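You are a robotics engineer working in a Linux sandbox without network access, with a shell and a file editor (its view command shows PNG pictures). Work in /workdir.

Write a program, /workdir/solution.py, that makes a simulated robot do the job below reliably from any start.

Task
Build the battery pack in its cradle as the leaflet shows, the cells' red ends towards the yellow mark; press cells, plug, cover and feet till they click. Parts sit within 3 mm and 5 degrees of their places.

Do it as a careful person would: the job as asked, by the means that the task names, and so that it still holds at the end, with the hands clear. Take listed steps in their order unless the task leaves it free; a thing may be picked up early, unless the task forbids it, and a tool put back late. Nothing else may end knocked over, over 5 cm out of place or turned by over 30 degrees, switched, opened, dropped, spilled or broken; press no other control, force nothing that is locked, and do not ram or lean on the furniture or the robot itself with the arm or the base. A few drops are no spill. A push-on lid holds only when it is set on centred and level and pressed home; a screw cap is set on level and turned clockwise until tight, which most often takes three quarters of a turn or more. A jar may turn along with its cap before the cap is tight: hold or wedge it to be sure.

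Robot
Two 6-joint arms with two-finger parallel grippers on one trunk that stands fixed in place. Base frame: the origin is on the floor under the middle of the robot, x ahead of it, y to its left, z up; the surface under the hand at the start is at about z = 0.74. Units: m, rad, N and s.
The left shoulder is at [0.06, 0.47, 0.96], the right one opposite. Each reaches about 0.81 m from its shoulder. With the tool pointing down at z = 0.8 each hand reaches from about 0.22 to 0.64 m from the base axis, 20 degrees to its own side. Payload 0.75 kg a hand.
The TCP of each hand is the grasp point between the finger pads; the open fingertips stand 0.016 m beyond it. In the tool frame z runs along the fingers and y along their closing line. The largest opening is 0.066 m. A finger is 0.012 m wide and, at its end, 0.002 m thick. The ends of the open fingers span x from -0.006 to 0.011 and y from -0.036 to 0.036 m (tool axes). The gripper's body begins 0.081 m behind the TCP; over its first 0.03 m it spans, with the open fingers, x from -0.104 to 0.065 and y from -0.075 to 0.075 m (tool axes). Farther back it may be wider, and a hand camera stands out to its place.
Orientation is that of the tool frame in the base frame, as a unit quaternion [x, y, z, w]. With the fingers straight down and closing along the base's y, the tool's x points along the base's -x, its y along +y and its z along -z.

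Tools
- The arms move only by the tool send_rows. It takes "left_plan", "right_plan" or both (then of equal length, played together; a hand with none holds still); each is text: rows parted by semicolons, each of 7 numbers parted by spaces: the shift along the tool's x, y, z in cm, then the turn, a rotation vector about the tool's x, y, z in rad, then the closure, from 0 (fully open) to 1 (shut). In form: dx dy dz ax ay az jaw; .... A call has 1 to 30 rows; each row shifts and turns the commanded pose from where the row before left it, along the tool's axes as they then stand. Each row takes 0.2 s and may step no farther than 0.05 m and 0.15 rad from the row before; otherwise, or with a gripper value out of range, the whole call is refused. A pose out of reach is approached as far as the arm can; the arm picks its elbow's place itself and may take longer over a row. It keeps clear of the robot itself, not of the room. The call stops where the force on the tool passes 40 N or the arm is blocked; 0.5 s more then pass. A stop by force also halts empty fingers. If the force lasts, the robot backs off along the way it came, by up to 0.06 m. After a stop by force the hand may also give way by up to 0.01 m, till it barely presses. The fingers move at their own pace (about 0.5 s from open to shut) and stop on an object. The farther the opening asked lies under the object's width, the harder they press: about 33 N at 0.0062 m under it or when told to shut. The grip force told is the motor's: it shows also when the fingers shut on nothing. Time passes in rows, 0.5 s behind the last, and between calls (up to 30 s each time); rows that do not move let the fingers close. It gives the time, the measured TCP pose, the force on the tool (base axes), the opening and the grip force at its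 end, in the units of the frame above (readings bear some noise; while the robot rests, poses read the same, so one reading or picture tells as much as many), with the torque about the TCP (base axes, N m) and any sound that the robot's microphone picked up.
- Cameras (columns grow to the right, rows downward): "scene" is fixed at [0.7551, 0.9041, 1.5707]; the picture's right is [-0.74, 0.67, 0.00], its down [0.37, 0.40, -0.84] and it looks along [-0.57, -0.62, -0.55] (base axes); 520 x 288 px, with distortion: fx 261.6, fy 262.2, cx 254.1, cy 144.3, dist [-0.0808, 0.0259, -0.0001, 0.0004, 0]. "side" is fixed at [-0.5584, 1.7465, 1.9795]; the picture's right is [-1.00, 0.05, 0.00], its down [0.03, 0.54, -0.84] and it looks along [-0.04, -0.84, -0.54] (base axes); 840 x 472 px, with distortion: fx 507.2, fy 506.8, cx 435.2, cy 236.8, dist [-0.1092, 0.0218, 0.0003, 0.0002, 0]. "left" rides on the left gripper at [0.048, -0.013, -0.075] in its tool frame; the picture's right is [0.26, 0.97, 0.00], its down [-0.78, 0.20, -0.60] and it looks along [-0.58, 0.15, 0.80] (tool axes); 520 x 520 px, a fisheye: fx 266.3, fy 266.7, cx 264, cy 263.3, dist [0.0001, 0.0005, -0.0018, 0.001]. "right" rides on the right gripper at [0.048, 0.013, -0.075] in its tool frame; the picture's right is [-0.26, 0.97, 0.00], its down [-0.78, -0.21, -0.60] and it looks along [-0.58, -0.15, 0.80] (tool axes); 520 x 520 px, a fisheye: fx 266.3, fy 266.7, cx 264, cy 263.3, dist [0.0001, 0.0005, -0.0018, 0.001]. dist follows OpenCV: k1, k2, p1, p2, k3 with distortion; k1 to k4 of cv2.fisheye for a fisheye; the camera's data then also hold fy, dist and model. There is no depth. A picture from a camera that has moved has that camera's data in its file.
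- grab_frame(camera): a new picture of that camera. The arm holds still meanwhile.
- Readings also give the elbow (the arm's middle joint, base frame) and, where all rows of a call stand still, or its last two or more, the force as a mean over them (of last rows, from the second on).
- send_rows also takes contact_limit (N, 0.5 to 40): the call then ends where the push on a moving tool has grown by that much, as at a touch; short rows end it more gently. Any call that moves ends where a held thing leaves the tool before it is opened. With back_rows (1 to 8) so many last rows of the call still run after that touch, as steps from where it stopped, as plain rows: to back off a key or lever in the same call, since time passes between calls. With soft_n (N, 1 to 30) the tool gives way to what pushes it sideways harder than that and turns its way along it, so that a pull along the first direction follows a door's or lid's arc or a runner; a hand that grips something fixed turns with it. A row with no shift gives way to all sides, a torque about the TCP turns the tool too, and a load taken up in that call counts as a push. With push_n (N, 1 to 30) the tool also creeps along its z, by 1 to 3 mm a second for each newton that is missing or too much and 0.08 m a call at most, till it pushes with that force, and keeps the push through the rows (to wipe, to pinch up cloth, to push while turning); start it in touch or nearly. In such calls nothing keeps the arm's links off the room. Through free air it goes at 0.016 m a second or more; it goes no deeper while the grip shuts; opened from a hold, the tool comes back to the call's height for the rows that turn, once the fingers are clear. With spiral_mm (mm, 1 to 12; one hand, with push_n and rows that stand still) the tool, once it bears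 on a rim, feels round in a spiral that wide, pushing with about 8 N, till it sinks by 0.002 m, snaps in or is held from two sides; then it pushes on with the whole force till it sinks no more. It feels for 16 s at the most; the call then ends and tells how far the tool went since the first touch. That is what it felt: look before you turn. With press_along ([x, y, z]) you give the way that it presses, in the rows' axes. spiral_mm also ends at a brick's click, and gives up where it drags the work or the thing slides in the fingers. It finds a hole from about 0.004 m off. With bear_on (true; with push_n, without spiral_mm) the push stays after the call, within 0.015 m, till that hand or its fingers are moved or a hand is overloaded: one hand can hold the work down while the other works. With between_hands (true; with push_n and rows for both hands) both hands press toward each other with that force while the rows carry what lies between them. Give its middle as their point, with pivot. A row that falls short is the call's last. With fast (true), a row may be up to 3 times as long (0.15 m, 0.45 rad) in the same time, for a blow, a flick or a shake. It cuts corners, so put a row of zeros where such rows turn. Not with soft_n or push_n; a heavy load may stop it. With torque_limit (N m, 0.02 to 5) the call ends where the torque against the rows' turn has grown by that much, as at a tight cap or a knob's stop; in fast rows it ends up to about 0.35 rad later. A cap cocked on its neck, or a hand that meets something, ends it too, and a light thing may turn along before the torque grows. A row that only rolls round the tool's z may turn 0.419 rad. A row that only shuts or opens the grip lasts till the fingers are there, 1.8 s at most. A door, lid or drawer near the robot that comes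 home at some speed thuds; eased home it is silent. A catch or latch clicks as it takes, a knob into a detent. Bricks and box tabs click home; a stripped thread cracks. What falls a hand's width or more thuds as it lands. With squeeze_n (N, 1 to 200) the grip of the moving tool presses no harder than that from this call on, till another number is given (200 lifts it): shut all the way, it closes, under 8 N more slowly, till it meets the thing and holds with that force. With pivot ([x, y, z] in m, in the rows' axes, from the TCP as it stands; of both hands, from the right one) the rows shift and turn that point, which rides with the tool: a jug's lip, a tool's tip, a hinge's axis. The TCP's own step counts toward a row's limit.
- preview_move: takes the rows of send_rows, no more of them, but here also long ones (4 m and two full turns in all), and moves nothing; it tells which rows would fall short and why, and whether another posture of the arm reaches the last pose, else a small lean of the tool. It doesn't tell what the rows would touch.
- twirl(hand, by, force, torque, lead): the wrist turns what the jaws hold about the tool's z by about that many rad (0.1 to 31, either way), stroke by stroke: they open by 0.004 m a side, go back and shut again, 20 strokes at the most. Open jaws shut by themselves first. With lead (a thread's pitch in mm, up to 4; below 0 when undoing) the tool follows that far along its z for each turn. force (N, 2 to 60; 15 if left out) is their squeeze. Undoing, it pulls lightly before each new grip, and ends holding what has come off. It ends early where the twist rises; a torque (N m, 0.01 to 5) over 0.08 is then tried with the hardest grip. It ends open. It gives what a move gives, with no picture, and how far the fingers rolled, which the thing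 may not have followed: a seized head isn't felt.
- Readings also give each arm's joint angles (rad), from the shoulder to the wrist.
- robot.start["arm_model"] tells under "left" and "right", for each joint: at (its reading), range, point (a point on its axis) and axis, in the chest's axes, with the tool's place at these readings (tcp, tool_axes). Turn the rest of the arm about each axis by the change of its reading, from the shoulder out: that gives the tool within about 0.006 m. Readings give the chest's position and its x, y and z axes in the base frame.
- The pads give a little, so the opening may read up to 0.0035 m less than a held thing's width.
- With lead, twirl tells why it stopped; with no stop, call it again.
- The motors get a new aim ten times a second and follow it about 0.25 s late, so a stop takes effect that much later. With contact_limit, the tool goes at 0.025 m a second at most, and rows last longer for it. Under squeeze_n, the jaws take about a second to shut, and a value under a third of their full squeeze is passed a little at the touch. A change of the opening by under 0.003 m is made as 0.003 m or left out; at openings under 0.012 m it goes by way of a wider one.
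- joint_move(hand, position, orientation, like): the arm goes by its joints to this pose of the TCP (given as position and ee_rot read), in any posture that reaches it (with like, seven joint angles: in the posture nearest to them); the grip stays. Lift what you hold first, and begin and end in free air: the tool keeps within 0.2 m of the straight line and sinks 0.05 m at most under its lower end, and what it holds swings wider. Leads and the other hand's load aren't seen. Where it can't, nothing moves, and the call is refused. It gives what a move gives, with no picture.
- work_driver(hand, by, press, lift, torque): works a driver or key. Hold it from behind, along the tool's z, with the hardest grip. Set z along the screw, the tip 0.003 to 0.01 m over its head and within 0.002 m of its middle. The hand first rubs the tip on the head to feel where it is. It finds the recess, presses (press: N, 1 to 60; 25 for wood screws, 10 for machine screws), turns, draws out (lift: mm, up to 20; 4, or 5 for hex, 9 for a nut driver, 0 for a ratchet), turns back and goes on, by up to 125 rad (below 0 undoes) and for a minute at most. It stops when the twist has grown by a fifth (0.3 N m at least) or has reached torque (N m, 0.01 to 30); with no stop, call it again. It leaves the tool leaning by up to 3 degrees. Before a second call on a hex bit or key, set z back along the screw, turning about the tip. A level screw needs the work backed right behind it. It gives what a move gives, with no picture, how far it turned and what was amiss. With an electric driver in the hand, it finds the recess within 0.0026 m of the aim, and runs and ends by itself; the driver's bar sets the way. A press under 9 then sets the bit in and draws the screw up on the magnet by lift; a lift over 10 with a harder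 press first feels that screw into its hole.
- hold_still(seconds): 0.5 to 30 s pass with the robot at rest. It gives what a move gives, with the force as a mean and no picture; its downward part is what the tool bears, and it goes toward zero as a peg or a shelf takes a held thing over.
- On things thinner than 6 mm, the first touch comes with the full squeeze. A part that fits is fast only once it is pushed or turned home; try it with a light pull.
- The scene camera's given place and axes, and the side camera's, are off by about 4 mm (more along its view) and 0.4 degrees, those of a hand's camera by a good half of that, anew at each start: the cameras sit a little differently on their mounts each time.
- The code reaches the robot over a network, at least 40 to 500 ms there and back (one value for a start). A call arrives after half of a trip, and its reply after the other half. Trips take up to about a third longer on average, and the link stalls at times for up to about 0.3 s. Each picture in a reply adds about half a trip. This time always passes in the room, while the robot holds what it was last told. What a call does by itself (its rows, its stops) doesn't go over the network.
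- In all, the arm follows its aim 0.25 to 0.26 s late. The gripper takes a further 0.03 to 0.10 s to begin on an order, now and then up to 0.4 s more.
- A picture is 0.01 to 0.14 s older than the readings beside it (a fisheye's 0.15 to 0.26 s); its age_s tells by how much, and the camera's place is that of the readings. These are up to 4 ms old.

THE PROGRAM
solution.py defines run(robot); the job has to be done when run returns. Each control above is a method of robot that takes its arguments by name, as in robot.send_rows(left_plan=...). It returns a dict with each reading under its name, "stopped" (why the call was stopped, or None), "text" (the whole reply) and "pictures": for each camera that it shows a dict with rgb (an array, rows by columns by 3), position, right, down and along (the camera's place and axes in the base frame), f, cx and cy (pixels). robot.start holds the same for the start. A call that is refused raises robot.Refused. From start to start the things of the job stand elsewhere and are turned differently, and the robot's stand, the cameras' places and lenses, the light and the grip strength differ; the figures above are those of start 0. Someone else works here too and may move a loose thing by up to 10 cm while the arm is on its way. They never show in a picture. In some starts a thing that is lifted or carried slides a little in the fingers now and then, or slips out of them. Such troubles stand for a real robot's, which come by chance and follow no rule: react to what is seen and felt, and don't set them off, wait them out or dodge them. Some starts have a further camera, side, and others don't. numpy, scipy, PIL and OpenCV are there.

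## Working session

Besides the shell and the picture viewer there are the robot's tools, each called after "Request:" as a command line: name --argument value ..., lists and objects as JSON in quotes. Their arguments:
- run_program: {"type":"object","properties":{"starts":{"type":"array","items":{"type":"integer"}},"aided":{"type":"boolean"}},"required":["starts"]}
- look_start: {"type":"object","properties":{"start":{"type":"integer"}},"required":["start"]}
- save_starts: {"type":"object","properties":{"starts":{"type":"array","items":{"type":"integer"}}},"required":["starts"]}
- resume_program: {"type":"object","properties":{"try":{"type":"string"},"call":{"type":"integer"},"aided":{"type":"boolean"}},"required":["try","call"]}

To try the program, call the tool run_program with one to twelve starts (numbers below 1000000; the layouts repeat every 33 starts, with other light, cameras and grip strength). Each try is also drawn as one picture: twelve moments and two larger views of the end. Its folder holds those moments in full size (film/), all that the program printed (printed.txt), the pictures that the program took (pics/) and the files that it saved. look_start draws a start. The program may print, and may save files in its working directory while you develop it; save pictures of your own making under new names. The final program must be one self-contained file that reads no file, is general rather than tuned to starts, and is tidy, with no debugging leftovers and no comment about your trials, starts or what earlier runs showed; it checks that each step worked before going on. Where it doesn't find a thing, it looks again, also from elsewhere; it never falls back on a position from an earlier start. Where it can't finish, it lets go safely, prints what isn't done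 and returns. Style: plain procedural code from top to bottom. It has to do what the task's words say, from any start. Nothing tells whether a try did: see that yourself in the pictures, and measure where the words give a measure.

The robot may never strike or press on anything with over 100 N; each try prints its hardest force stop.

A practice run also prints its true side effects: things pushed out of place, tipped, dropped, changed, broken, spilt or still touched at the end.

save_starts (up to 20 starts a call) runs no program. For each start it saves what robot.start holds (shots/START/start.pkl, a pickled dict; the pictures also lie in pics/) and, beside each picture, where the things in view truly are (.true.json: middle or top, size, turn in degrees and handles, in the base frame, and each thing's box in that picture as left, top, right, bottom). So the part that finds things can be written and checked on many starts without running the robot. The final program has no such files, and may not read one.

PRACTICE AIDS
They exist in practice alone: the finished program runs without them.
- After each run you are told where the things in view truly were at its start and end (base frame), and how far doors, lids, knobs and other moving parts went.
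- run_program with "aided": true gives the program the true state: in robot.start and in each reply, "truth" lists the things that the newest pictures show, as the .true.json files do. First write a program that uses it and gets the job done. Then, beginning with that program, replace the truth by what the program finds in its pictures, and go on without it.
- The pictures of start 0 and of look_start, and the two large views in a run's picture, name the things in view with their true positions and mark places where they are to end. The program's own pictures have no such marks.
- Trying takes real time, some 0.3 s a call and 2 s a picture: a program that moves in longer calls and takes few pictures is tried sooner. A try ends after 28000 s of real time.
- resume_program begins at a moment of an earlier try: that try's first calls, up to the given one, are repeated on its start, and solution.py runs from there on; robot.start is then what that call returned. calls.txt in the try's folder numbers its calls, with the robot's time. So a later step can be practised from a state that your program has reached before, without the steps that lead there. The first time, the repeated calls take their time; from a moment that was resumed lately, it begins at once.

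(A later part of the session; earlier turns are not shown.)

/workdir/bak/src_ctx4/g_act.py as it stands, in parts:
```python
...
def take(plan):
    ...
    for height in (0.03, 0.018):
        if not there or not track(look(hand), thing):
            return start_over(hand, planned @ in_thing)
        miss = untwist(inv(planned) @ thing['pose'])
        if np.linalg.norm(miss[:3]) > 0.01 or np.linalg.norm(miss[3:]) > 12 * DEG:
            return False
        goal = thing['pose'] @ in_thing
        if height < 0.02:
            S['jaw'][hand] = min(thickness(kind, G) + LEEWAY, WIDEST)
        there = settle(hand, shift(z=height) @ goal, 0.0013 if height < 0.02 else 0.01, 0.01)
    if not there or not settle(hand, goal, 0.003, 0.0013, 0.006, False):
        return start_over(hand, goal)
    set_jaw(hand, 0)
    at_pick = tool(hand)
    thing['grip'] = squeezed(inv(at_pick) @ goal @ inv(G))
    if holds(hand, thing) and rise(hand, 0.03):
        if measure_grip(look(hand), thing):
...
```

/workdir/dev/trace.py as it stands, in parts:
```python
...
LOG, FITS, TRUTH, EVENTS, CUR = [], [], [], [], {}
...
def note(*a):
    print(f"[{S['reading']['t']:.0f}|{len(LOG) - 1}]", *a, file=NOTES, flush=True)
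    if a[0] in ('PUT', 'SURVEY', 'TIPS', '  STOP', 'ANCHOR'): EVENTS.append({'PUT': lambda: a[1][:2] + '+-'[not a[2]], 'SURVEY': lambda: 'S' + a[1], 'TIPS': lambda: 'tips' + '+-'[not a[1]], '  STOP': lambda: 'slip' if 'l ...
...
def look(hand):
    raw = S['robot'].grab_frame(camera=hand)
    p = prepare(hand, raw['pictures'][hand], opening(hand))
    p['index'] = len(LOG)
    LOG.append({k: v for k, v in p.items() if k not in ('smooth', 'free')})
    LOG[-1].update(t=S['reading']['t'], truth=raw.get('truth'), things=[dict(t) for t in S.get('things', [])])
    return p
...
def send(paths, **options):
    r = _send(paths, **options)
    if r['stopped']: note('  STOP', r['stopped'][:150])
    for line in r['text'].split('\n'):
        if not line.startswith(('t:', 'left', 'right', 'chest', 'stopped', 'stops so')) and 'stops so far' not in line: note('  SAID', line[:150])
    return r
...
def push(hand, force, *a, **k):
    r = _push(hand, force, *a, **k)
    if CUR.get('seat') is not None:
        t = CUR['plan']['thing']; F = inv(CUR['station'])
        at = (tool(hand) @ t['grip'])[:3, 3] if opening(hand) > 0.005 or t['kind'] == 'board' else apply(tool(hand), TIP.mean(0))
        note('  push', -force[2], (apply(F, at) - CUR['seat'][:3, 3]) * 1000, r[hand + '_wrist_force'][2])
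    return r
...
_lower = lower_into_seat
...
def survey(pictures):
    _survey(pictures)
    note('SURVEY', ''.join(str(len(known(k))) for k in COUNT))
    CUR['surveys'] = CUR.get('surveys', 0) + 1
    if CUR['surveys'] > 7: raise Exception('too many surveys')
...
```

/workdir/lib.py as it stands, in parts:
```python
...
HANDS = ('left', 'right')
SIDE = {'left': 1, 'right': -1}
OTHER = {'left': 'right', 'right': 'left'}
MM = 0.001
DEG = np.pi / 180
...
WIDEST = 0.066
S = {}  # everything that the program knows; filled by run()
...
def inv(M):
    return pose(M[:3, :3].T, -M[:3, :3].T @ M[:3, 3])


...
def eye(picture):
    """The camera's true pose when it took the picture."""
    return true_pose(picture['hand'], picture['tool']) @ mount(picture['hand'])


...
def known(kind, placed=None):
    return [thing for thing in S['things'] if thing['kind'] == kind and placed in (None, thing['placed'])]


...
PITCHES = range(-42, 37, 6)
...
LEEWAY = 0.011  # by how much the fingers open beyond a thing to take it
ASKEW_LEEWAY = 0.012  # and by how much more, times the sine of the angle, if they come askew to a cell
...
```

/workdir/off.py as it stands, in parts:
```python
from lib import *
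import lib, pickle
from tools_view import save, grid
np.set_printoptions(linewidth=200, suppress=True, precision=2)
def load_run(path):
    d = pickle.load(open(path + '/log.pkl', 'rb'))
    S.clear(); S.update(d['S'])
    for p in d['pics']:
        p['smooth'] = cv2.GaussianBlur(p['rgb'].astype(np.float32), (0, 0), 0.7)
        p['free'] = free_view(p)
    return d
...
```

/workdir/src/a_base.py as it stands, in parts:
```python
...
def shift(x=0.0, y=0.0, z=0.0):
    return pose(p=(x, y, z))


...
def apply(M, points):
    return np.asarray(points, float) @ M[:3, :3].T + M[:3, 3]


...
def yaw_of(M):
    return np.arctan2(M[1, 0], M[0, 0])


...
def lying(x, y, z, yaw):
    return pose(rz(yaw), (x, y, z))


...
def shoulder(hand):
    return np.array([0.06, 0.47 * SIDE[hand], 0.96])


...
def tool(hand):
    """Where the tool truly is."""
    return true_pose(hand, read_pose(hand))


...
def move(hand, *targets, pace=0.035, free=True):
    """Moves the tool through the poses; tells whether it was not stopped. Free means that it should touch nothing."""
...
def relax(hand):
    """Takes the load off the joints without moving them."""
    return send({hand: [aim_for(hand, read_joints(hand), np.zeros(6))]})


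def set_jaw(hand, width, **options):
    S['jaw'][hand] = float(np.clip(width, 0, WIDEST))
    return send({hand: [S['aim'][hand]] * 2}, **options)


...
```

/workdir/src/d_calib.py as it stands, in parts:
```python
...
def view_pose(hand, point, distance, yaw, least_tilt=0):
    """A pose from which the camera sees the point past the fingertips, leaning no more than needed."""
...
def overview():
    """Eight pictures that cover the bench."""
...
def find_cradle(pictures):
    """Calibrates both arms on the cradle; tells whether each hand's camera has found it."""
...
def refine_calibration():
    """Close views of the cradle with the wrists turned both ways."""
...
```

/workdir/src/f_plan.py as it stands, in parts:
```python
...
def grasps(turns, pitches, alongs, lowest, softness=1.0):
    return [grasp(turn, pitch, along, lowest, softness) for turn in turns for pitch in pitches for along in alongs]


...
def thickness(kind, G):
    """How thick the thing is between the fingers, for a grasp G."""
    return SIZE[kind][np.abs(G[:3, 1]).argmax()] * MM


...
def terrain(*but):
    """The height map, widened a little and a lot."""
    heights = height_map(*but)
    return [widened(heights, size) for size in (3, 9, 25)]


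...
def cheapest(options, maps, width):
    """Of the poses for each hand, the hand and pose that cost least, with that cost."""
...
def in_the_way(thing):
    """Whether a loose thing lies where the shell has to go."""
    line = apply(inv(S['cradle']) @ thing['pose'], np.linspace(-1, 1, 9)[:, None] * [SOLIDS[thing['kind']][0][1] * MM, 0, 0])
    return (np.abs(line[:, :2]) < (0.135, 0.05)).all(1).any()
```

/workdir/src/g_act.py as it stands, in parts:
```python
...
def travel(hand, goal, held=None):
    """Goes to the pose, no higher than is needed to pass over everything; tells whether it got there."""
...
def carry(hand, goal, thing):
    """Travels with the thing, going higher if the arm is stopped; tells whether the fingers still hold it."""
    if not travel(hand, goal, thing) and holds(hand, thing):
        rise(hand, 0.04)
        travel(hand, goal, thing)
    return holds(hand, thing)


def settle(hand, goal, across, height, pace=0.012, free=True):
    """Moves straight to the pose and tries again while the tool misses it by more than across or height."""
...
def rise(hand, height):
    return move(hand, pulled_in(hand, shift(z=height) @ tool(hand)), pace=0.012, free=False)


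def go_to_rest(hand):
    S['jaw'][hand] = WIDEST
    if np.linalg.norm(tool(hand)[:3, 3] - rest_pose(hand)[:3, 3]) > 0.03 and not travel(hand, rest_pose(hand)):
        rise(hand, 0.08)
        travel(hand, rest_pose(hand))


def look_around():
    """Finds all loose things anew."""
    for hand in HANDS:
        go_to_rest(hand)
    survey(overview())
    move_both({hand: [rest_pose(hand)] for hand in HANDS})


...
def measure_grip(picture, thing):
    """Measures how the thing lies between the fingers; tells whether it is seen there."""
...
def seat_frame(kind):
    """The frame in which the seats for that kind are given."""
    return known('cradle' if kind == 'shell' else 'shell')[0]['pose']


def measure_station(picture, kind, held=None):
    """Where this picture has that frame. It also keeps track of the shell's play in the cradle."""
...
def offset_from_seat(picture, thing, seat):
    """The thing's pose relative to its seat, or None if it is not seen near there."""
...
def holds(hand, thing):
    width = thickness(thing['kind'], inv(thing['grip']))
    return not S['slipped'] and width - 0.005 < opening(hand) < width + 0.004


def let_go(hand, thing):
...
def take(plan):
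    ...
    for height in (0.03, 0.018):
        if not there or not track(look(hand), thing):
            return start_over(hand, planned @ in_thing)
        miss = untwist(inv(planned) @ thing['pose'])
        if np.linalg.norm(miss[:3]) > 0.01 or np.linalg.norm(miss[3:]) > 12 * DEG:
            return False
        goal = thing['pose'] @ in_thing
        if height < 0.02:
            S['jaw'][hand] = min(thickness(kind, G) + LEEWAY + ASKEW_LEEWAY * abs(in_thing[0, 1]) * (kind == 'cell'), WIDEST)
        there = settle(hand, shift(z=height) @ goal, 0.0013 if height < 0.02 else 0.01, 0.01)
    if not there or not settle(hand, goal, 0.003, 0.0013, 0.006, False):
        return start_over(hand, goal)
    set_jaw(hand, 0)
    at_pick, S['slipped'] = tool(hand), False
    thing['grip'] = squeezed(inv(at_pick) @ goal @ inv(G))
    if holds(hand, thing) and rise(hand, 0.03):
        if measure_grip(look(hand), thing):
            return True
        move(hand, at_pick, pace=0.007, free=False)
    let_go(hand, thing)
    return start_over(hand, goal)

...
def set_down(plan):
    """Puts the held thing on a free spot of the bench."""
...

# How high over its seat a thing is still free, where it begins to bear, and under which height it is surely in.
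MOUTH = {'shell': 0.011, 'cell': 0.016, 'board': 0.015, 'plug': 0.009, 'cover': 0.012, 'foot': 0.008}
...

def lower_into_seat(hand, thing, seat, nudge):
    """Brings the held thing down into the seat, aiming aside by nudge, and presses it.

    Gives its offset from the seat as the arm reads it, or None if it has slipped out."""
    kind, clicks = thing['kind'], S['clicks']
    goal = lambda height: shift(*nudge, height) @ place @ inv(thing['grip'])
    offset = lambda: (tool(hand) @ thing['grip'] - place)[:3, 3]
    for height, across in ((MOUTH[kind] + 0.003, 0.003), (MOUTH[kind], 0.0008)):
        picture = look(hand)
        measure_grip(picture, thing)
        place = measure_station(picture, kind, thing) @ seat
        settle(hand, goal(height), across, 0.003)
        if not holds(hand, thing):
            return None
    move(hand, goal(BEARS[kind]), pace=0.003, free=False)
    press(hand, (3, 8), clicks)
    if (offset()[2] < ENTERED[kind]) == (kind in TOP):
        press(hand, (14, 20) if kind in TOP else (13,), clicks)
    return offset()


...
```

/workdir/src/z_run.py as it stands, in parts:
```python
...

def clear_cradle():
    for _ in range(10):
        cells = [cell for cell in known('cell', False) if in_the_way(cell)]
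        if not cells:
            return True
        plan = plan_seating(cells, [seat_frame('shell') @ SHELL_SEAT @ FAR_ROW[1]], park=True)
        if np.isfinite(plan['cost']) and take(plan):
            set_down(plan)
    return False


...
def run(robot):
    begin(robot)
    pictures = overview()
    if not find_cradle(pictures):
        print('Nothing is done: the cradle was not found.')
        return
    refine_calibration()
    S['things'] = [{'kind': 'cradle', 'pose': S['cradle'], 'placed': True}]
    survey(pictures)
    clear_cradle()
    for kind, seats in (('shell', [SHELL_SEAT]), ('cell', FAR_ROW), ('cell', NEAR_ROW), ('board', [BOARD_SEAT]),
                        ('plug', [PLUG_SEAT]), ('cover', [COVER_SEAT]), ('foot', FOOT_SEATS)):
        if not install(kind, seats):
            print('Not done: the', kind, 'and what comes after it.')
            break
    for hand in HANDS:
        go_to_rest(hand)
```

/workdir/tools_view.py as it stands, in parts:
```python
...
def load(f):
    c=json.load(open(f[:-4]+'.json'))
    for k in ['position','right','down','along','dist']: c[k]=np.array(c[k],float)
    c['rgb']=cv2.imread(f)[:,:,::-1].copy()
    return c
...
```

```bash
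cd /workdir; for k in board shell plug cover foot; do echo $k; for r in runs/017_* runs/019_*; do grep -B8 "PUT $k True" $r/notes.txt | grep " offset" | sed "s|^|$(basename $r) |" | cut -c1-100; done; done
```

```text
board
017_start1 [436|74]  offset [-0.7  0.9  4.8  3.6  0.1  0.1] 121 0.85
017_start2 [559|73]  offset [ 0.9 -1.   1.9 -2.3  0.2  0. ] 126 0.89
017_start4 [476|74]  offset [ 0.4 -1.   1.1 -3.3  0.4  0.1] 136 0.96
017_start5 [672|103]  offset [-1.  -1.1  1.2 -4.1 -0.1 -0. ] 137 0.96
017_start6 [488|75]  offset [-0.6 -1.7 -0.8 -4.6  0.2  0.1] 139 0.98
017_start8 [710|97]  offset [-0.2 -2.4 -0.1 -7.1  1.   0. ] 137 0.96
017_start9 [486|73]  offset [ 0.5  1.3  5.   3.6 -0.6 -0. ] 135 0.95
019_start0 [638|82]  offset [-1.1 -0.8  0.3 -3.  -0.4 -0. ] 117 0.96
019_start11 [695|94]  offset [ 0.2  0.8  1.4  2.5 -0.5  0. ] 141 0.99
019_start12 [511|83]  offset [-1.  -1.4  0.6 -4.6 -0.   0.1] 125 0.88
019_start14 [571|95]  offset [-1.  -1.3  1.9 -3.5  0.4 -0.1] 135 0.95
019_start15 [507|91]  offset [ 0.7 -2.4  1.9 -4.1 -1.   0.2] 129 0.91
019_start8 [555|79]  offset [ 0.8 -1.3  0.1 -5.5  1.3 -0.2] 139 0.98
shell
017_start0 [372|55]  offset [-0.1  0.1  0.1  0.5 -0.2  0.1] 232 0.91
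017_start1 [177|32]  offset [-0.6  0.2  0.1 -0.1 -0.2  0.1] 240 0.97
017_start2 [232|31]  offset [-0.9 -0.1 -0.3 -0.6 -0.4 -0.1] 233 0.95
017_start3 [375|70]  offset [-0.6  0.5  0.2  0.2 -0.2 -0. ] 259 0.91
017_start4 [163|27]  offset [-0.8 -0.4 -0.4 -1.  -0.3 -0.1] 236 0.93
017_start5 [332|50]  offset [-0.1  0.2  0.2  0.2 -0.2  0. ] 242 0.94
017_start6 [175|27]  offset [ 0.6  0.5  0.2 -0.3  0.1 -0.1] 261 0.95
017_start8 [378|55]  offset [ 0.2  0.2  0.1  0.1  0.1 -0.1] 240 0.99
017_start9 [151|22]  offset [-0.9 -0.5 -0.1 -0.2 -0.2 -0. ] 234 0.95
019_start0 [315|38]  offset [ 0.6  0.8 -0.3 -0.7  0.1 -0.1] 237 0.92
019_start11 [304|38]  offset [-0.2  1.  -0.6 -1.3 -0.1 -0.1] 229 0.88
019_start12 [256|41]  offset [-0.4  0.1  0.2 -0.2 -0.1 -0.1] 247 0.98
019_start13 [310|39]  offset [-0.3  0.6  0.3  0.  -0.3  0. ] 275 0.95
019_start14 [266|44]  offset [-0.3 -0.3  0.1 -1.   0.1 -0.1] 260 0.93
019_start15 [215|37]  offset [-0.5 -0.2  0.1 -0.8  0.   0. ] 262 0.96
019_start2 [243|32]  offset [-0.6 -0.1 -0.3 -0.8 -0.4 -0.2] 230 0.91
019_start7 [264|39]  offset [ 0.5  0.8 -0.  -0.3  0.  -0. ] 249 0.93
019_start8 [267|37]  offset [ 0.5  0.5  0.   0.2 -0.  -0.1] 239 0.97
plug
017_start1 [602|102]  offset [ 1.5 -0.   1.   0.4  0.3 -0.1] 93 0.95
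017_start2 [677|88]  offset [ 1.8 -0.2  1.6 -0.3  0.6  0.3] 86 0.88
017_start4 [700|106]  offset [ 0.7 -0.1  1.7  0.1 -0.2  0.2] 91 0.93
017_start5 [890|137]  offset [-0.2 -0.   0.7  0.6  0.5  0.1] 96 0.98
017_start6 [643|103]  offset [-0.9  0.1  0.9  0.7  0.4  0.2] 95 0.97
017_start8 [1104|152]  offset [ 0.1 -0.1  1.1 -0.2  0.2 -0.4] 86 0.88
017_start9 [584|88]  offset [ 1.9 -0.1  1.1  0.7  0.7 -0.3] 98 1.00
019_start0 [788|97]  offset [-0.6  0.1  1.2  0.1  0.6 -0.1] 95 0.97
019_start11 [832|109]  offset [-0.7  0.   0.9  0.5  0.3 -0.1] 95 0.97
019_start12 [645|105]  offset [-0.9 -0.   1.2  0.6  0.6 -0.2] 91 0.93
019_start14 [699|110]  offset [-0.6  0.2  1.2  0.3  0.6  0.3] 90 0.92
019_start15 [700|117]  offset [-4.6 -1.7  0.6 -0.1 -0.9 -0.1] 51 0.52
019_start8 [738|103]  offset [ 0.1 -0.   1.8 -0.1 -0.2  0.1] 89 0.91
cover
017_start1 [697|118]  offset [-1.5 -0.2  0.6 -0.8 -0.2  0. ] 179 0.97
017_start2 [746|96]  offset [1.1 0.4 0.8 0.4 0.  0.1] 179 0.97
017_start4 [746|112]  offset [-0.7 -0.8  0.3 -0.8 -0.1  0.2] 177 0.96
017_start5 [936|143]  offset [ 1.2 -0.2 -0.3  0.4  0.3  0. ] 142 0.97
017_start6 [695|109]  offset [ 0.4  0.4  0.2 -0.5  0.1 -0.1] 183 0.99
019_start0 [1058|126]  offset [ 0.5  0.1  0.8  0.3  0.4 -0.1] 153 0.99
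019_start11 [921|121]  offset [ 1.2 -0.4 -0.   0.5  0.2 -0.2] 171 0.97
019_start12 [724|122]  offset [-0.3  0.5  0.2  0.3  0.  -0.1] 177 0.97
019_start14 [760|118]  offset [-1.1  0.1  1.6  0.5 -0.1 -0.2] 179 0.97
019_start8 [788|109]  offset [-0.7 -0.   2.4 -0.1  0.  -0.2] 178 0.97
foot
017_start1 [745|124]  offset [ 0.1 -0.4  6.7  1.   2.2  0. ] 60 1.00
017_start1 [877|143]  offset [-0.5 -0.6  6.7 -0.   1.3 -1.3] 60 1.00
017_start4 [955|137]  offset [-0.1 -0.2  1.9  0.2 -1.7 -0.1] 41 0.68
017_start5 [977|149]  offset [-1.5 -0.5  5.3 -0.5  1.8 -0.4] 60 1.00
017_start6 [743|115]  offset [ 0.1 -2.5 -0.1  0.6  0.7 -0.6] 32 0.53
017_start6 [835|126]  offset [-0.7  0.   4.6 -1.2 -0.8 -0. ] 52 0.87
017_start9 [725|100]  offset [-0.6  0.1  4.6  1.1 -0.7  0.1] 42 0.70
017_start9 [789|106]  offset [-1.1 -1.6  7.4 -0.8  0.5  0.1] 60 1.00
019_start0 [1110|132]  offset [-1.4 -0.9  0.8 -1.2 -0.9  0.1] 29 0.48
019_start11 [975|127]  offset [-1.2 -0.6  0.1 -0.1 -0.4 -0.3] 30 0.50
019_start11 [1064|138]  offset [-0.8  0.1  2.2  0.3  1.3  0.1] 30 0.50
019_start12 [763|128]  offset [-1.9 -1.   2.2  1.4  0.1  0.2] 37 0.62
019_start12 [802|134]  offset None 15 0.25
019_start14 [802|124]  offset [-2.   0.6  0.4 -0.2  0.3  0.4] 30 0.50
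019_start8 [850|115]  offset [-0.9 -0.4  1.8 -1.2 -0.7 -0.1] 30 0.50
```

```bash
cd /workdir; cat > t1.py <<'E'
import pickle,glob,re,numpy as np
for r in sorted(glob.glob('runs/01[79]_*')):
    try: d=pickle.load(open(r+'/log.pkl','rb'))
    except Exception: continue
    m=re.findall(r'\[\d+\|(\d+)\] PUT board True',open(r+'/notes.txt').read())
    if not m: continue
    i=int(m[-1]); out=[]
    for p in d['pics'][i:i+1]+d['pics'][-1:]:
        for t in p['truth'] or []:
            if 'board' in t['name'] or 'shell' in t['name']: out.append((t['name'][-5:],t['centre'],t['yaw'],t.get('tilt')))
    print(r,out)
E
./py t1.py
```

```text
runs/017_start1 [('shell', [0.493, 0.05, 0.753], -90.0, 0), ('board', [0.493, 0.059, 0.758], -90.0, 0), ('shell', [0.492, 0.05, 0.753], -90.0, 0), ('board', [0.492, 0.059, 0.758], -90.0, 0)]
runs/017_start2 [('shell', [0.493, 0.051, 0.753], -90.0, 0), ('board', [0.493, 0.06, 0.758], 90.0, 0), ('shell', [0.491, 0.051, 0.753], -90.0, 0), ('board', [0.491, 0.06, 0.758], 90.0, 0)]
runs/017_start4 [('shell', [0.492, 0.05, 0.753], -90.0, 0), ('board', [0.491, 0.059, 0.758], -90.0, 0), ('shell', [0.492, 0.05, 0.753], -90.0, 0), ('board', [0.492, 0.06, 0.758], -90.0, 0)]
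runs/017_start5 [('shell', [0.493, -0.1, 0.753], -90.0, 0), ('board', [0.493, -0.09, 0.758], 90.0, 0), ('shell', [0.492, -0.1, 0.753], -90.0, 0), ('board', [0.493, -0.091, 0.758], 90.0, 0)]
runs/017_start6 [('shell', [0.493, 0.0, 0.753], -90.0, 0), ('board', [0.493, 0.009, 0.758], -90.0, 0), ('shell', [0.492, 0.0, 0.753], -90.0, 0), ('board', [0.492, 0.009, 0.758], -90.0, 0)]
runs/017_start8 [('shell', [0.492, 0.05, 0.753], -90.0, 0), ('board', [0.493, 0.059, 0.758], -90.0, 0), ('shell', [0.492, 0.05, 0.753], -90.0, 0), ('board', [0.492, 0.059, 0.758], -90.0, 0)]
runs/017_start9 [('shell', [0.443, 0.1, 0.753], -90.0, 0), ('board', [0.443, 0.109, 0.758], 90.0, 0), ('shell', [0.442, 0.1, 0.753], -90.0, 0), ('board', [0.443, 0.108, 0.758], 90.0, 0)]
runs/019_start0 [('shell', [0.492, -0.1, 0.753], -90.0, 0), ('board', [0.492, -0.091, 0.758], -90.0, 0), ('shell', [0.493, -0.099, 0.753], -90.0, 0), ('board', [0.492, -0.09, 0.758], -90.0, 0)]
runs/019_start11 [('shell', [0.543, -0.05, 0.753], -90.0, 0), ('board', [0.543, -0.041, 0.758], -90.0, 0), ('shell', [0.543, -0.051, 0.753], -90.0, 0), ('board', [0.543, -0.041, 0.758], -90.0, 0)]
runs/019_start12 [('shell', [0.443, 0.0, 0.753], -90.0, 0), ('board', [0.443, 0.008, 0.758], -90.0, 0), ('shell', [0.443, 0.0, 0.753], -90.0, 0), ('board', [0.442, 0.009, 0.758], -90.0, 0)]
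runs/019_start14 [('shell', [0.493, -0.001, 0.753], -90.0, 0), ('board', [0.493, 0.008, 0.758], -90.0, 0), ('shell', [0.493, -0.001, 0.753], -90.0, 0), ('board', [0.493, 0.008, 0.758], -90.0, 0)]
runs/019_start15 [('shell', [0.491, -0.05, 0.753], -90.0, 0), ('board', [0.492, -0.041, 0.758], -90.0, 5), ('shell', [0.493, -0.05, 0.753], -90.0, 0), ('board', [0.492, -0.041, 0.758], -90.0, 0)]
runs/019_start8 [('shell', [0.491, 0.05, 0.753], -90.0, 0), ('board', [0.491, 0.059, 0.758], -90.0, 0), ('shell', [0.493, 0.049, 0.753], -90.0, 0), ('board', [0.492, 0.059, 0.758], -90.0, 0)]
```

```bash
cd /workdir; python3 - <<'E'
def sub(path, old, new, n=1):
    s=open(path).read()
    assert s.count(old)==n, (path, old, s.count(old))
    open(path,'w').write(s.replace(old,new))
g='src/g_act.py'
sub(g, "min(thickness(kind, G) + LEEWAY + ASKEW_LEEWAY * abs(in_thing[0, 1]) * (kind == 'cell'), WIDEST)", "min(thickness(kind, G) + LEEWAY, WIDEST)")
sub(g, '''    set_jaw(hand, 0)
    at_pick,''', '''    if kind == 'cell' and abs(goal[2, 1]) > 0.34:  # the lower finger has to stay on the bench while it closes
        push(hand, np.array([0, 0, -2.0]), 2, 0.002)
        set_jaw(hand, 0.023)
        push(hand, np.array([0, 0, -2.0]), 2, 0.002)
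    set_jaw(hand, 0)
    at_pick,''')
s=open(g).read()
a=s.index("# How high over its seat a thing is still free")
s=s[:a]+'''# How high over its seat a thing is still free, where it begins to bear, under which height it is
# surely past the seat's rim, and under which it is as good as home.
MOUTH = {'shell': 0.011, 'cell': 0.016, 'board': 0.015, 'plug': 0.009, 'cover': 0.012, 'foot': 0.008}
BEARS = {'shell': 0.0, 'cell': 0.004, 'board': 0.002, 'plug': 0.002, 'cover': 0.003, 'foot': 0.002}
ENTERED = {'shell': 0.0022, 'cell': 0.008, 'board': 0.0055, 'plug': 0.0045, 'cover': 0.0034, 'foot': 0.0032}
HOME = {'shell': 0.0012, 'cell': 0.003, 'board': 0.0055, 'plug': 0.003, 'cover': 0.0025, 'foot': 0.0026}
TOP = {'cell': 9, 'plug': 10, 'cover': 16, 'foot': 12}  # mm over its origin; only these kinds click


def press(hand, forces, clicks):
    """Bears down with each force in turn, till more than so many clicks have been heard."""
    for force in forces:
        if S['clicks'] > clicks or push(hand, np.array([0, 0, -force]), 3, 0.0015)['stopped']:
            break


def press_with_fingertips(thing, place):
    """Presses on the top of a thing that lies loose in its seat; tells whether it is home."""
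    kind, clicks, heights = thing['kind'], S['clicks'], []
    for along in {'cover': (0, -45, 45), 'cell': (0, -12, 12)}.get(kind, (0, 0)):
        poses = grasps((0, 180) if kind == 'cell' else (0, 90, 180, 270), PITCHES, (along,), TOP[kind] + 5, 0.7 * MM)
        cost, hand, goal = cheapest(dict.fromkeys(HANDS, list(place @ np.array(poses))), terrain(thing), 0)
        if cost > 10:
            continue
        go_to_rest(OTHER[hand])
        S['jaw'][hand] = 0
        if travel(hand, shift(z=0.02) @ goal) and settle(hand, shift(z=0.004) @ goal, 0.001, 0.003):
            move(hand, shift(z=-0.002) @ goal, pace=0.003, free=False)
            press(hand, (4, 10, 16, 21, 26), clicks)
            heights.append(tool(hand)[2, 3] - goal[2, 3] + 0.005)
            relax(hand)
        rise(hand, 0.03)
        if S['clicks'] > clicks:
            return True
    return max(np.abs(heights), default=1) < 0.002


def lower_into_seat(hand, thing, seat):
    """Brings the held thing down into the seat and presses it; tells whether it has gone in."""
    kind, clicks = thing['kind'], S['clicks']
    goal = lambda height: shift(z=height) @ place @ inv(thing['grip'])
    offset = lambda: (tool(hand) @ thing['grip'] - place)[:3, 3]
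    within = lambda height, across: S['clicks'] > clicks or offset()[2] < height and np.hypot(*offset()[:2]) < across
    for height, across in ((MOUTH[kind] + 0.003, 0.003), (MOUTH[kind], 0.0008)):
        picture = look(hand)
        measure_grip(picture, thing)
        place = measure_station(picture, kind, thing) @ seat
        settle(hand, goal(height), across, 0.003)
        if not holds(hand, thing):
            return False
    move(hand, goal(BEARS[kind]), pace=0.003, free=False)
    for last in (False, True):
        press(hand, (3, 8), clicks)
        if kind in TOP and offset()[2] < ENTERED[kind]:
            press(hand, (14, 20), clicks)
        if last or within(HOME[kind], 0.0016 if kind == 'shell' else 0.003) or not holds(hand, thing):
            break
        feel_round(hand)
    entered = within(ENTERED[kind], 0.003)
    if not entered or kind == 'board':  # the board drops the last bit, as the fingers cannot open between the cells
        relax(hand)
        rise(hand, max((0.004 if entered else MOUTH[kind] + 0.004) - offset()[2], 0))
    return entered


def put_in(plan, seat):
    """Brings the held thing into its seat and presses it home; tells whether it sits there."""
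    hand, thing = plan['hand'], plan['thing']
    kind, clicks, entered = thing['kind'], S['clicks'], False
    as_held = inv(seat_frame(kind)) @ plan['to']
    carry(hand, shift(z=MOUTH[kind] + 0.018) @ plan['to'] @ inv(thing['grip']), thing)
    for _ in range(8 if kind == 'board' else 4):
        entered = entered or holds(hand, thing) and lower_into_seat(hand, thing, as_held)
    if not entered and holds(hand, thing):
        set_down(dict(plan, to=plan['from'], rest=thing['pose']))
        return False
    let_go(hand, thing)
    if kind == 'shell' and entered:
        move(hand, view_pose(hand, plan['to'][:3, 3], 0.17, yaw_of(plan['to']) + np.pi / 2 * SIDE[hand]))
    offset = offset_from_seat(look(hand), thing, seat) if entered else None
    if S['clicks'] == clicks:
        if offset is None:
            look_around()
            return False
        thing['pose'] = seat_frame(kind) @ seat @ offset
        if np.abs(offset[:2, 3]).max() > (0.004 if kind in ('cell', 'cover') else 0.0027) or abs(yaw_of(offset)) > 5 * DEG:
            return False
        if offset[2, 3] > {'shell': 0.0025, 'board': 0.007, 'cover': 0.0045}.get(kind, 0.01):
            return False
        if kind in TOP and not press_with_fingertips(thing, seat_frame(kind) @ seat):
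            return False
    thing.update(pose=seat_frame(kind) @ seat @ (lying(*offset[:2, 3], 0, yaw_of(offset)) if kind == 'shell' else np.eye(4)), placed=True)
    return True
'''
open(g,'w').write(s)
z='src/z_run.py'
sub(z, '''def clear_cradle():
    for _ in range(10):
        cells = [cell for cell in known('cell', False) if in_the_way(cell)]
''', '''def get_ready():
    """Calibrates the arms and finds the things; tells whether the cradle was found."""
    pictures = overview()
    if not find_cradle(pictures):
        return False
    refine_calibration()
    S['things'] = [{'kind': 'cradle', 'pose': S['cradle'], 'placed': True}]
    survey(pictures)
    return True


def clear_cradle():
    """Parks the cells that lie on the cradle, and those that the pack would put out of reach."""
    far = lambda cell: min(np.linalg.norm((cell['pose'][:3, 3] - shoulder(hand))[:2]) for hand in HANDS) > 0.69
    for _ in range(10):
        cells = [cell for cell in known('cell', False) if in_the_way(cell)] or [cell for cell in known('cell', False) if far(cell)]
''')
sub(z, '''    pictures = overview()
    if not find_cradle(pictures):
        print('Nothing is done: the cradle was not found.')
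        return
    refine_calibration()
    S['things'] = [{'kind': 'cradle', 'pose': S['cradle'], 'placed': True}]
    survey(pictures)
    clear_cradle()
''', '''    if not get_ready():
        print('Nothing is done: the cradle was not found.')
        return
    clear_cradle()
''')
t='dev/trace.py'
sub(t, "if k not in ('smooth', 'free')})", "if k not in ('smooth', 'free', 'rgb')})")
sub(t, '''def lower_into_seat(hand, thing, seat, nudge):
    CUR['seat'] = seat; c = S['clicks']
    r = _lower(hand, thing, seat, nudge); note('LOWER', None if r is None else r * 1000, 'clicks', S['clicks'] - c, 'nudge', nudge * 1000); return r
''', '''def lower_into_seat(hand, thing, seat):
    CUR['seat'] = seat; c = S['clicks']
    r = _lower(hand, thing, seat); note('LOWER', r, 'clicks', S['clicks'] - c); return r
_feel = feel_round
def feel_round(hand):
    _feel(hand); t = CUR['plan']['thing']; EVENTS.append('spiral')
    note('  push', 'spiral', (apply(inv(CUR['station']), (tool(hand) @ t['grip'])[:3, 3]) - CUR['seat'][:3, 3]) * 1000, 0)
''')
sub(t, "    if r['stopped']: note('  STOP', r['stopped'][:150])", "    if r['stopped']: note('  FELT' if 'push_n' in options else '  STOP', r['stopped'][:170])")
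sub('off.py', '''    for p in d['pics']:
        p['smooth']''', '''    files = [f for f in sorted(glob.glob(path + '/pics/*.png'), key=lambda f: int(f.split('/')[-1].split('_')[0])) if ('left' in f or 'right' in f) and '/000_' not in f]
    for p, f in zip(d['pics'], files[-len(d['pics']):]):
        if 'rgb' not in p: p['rgb'] = cv2.imread(f)[..., ::-1].copy()
    for p in d['pics'] if prepare else ():
        p['smooth']''')
sub('off.py', "def load_run(path):", "def load_run(path, prepare=True):")
sub('off.py', "import lib, pickle", "import lib, pickle, glob")
E
cat tpush.py; ./build.sh dev/trace.py; sed -i 's/w=\[t for t in known(.cell.,False) if in_the_way(t)\]/w=[t for t in known("cell",False) if in_the_way(t)] or [t for t in known("cell",False) if min(np.linalg.norm((t["pose"][:3,3]-shoulder(h))[:2]) for h in HANDS)>0.69]/' tplan.py; (./py tplan.py 13 27 & ./py tplan.py 30 5; wait)
```

```text
import sys,re,glob
rows=[]
for f in sorted(glob.glob(f'runs/{sys.argv[1]}_*/notes.txt')):
    kind=None; st=[0,0,0]; cur=None
    for l in open(f):
        l=l.split('] ',1)[1].strip()
        num=lambda s:[float(x) for x in re.search(r'\[(.*?)\]',s).group(1).split()]
        if l.startswith('PLAN'): w=l.split(); kind=w[1]; lean=w[8] if len(w)>8 else ''; hand=w[2][0]; cur=None
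        elif l.startswith('station'): cur=None
        elif l.startswith('push'):
            v=num(l); v=[a-b for a,b in zip(v,st)]
            if cur is None: cur=dict(run=f.split('/')[1][9:],kind=kind,lean=hand+lean,first=v,z=[]); rows.append(cur)
            cur['z'].append(f"{float(l.split()[1]):.0f}:{v[2]:.1f}"); cur['last']=v
        elif l.startswith(('LOWER','TIPS')):
            if cur is None: cur=dict(run=f.split('/')[1][9:],kind=kind,lean=hand+lean,first=[0,0,0],last=[0,0,0],z=[]); rows.append(cur)
            cur['res']=l; cur=None
for k in sys.argv[2].split(','):
    for r in rows:
        if r['kind']==k: print(k,r['run'],r['lean'],'xy %.1f %.1f -> %.1f %.1f'%(*r['first'][:2],*r['last'][:2]),' '.join(r['z']),r.get('res'))
30 [54. -5.] ce>R16(24,0) sh>L7(0,0) sh:L6(29,29) ce:R1(6,21) ce:R0(6,9) ce:L2(26,27) ce:R0(0,0) ce:L3(24,24) ce:R17(26,13) bo:R3(24,24) pl>R5(30,42) pl:R0(0,0) co:R2(18,18) fo:R0(6,6) fo>R6(36,36) fo:L2(29,29) 15
13 [54. -5.] ce>R10(11,0) ce>R10(11,0) ce>R13(18,21) ce>L10(38,6) sh>L8(11,11) sh:L5(36,36) ce:R1(6,21) ce:R0(6,9) ce:L1(11,24) ce:R0(0,0) ce:R2(11,13) ce:L3(11,13) bo:R3(24,24) pl>R5(30,42) pl:R0(0,0) co:R2(11,11) fo:R0(6,6) fo>R4(24,24) fo:L1(24,24) 18
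5 [ 49. -10.] ce>R1(0,0) ce>R2(24,6) sh>L6(0,0) sh:L4(29,29) ce:R0(0,0) ce:R0(6,9) ce:R1(11,18) ce:R0(0,0) ce:R0(0,0) ce:R2(21,18) bo:R1(0,0) pl>R5(30,42) pl:R0(0,0) co:R0(0,0) fo:R0(0,0) 13
27 [54. 10.] ce>L1(6,6) ce>L2(13,13) ce>L5(32,11) sh:L0(6,6) ce:L0(6,9) ce:L0(6,9) ce:L1(16,24) ce:L0(6,6) ce:L3(24,24) ce>R2(0,0) ce:L0(11,0) bo:L1(6,6) pl:R14(48,42) co>R4(11,11) co:L2(29,29) fo>R2(0,0) fo:L0(11,11) fo>R2(0,0) fo:L1(29,29) 19
```

```bash
cd /workdir; sed -i 's/{float(l.split()\[1\]):.0f}:/{l.split()[1]}:/' tpush.py
```

```text
(no output)
```

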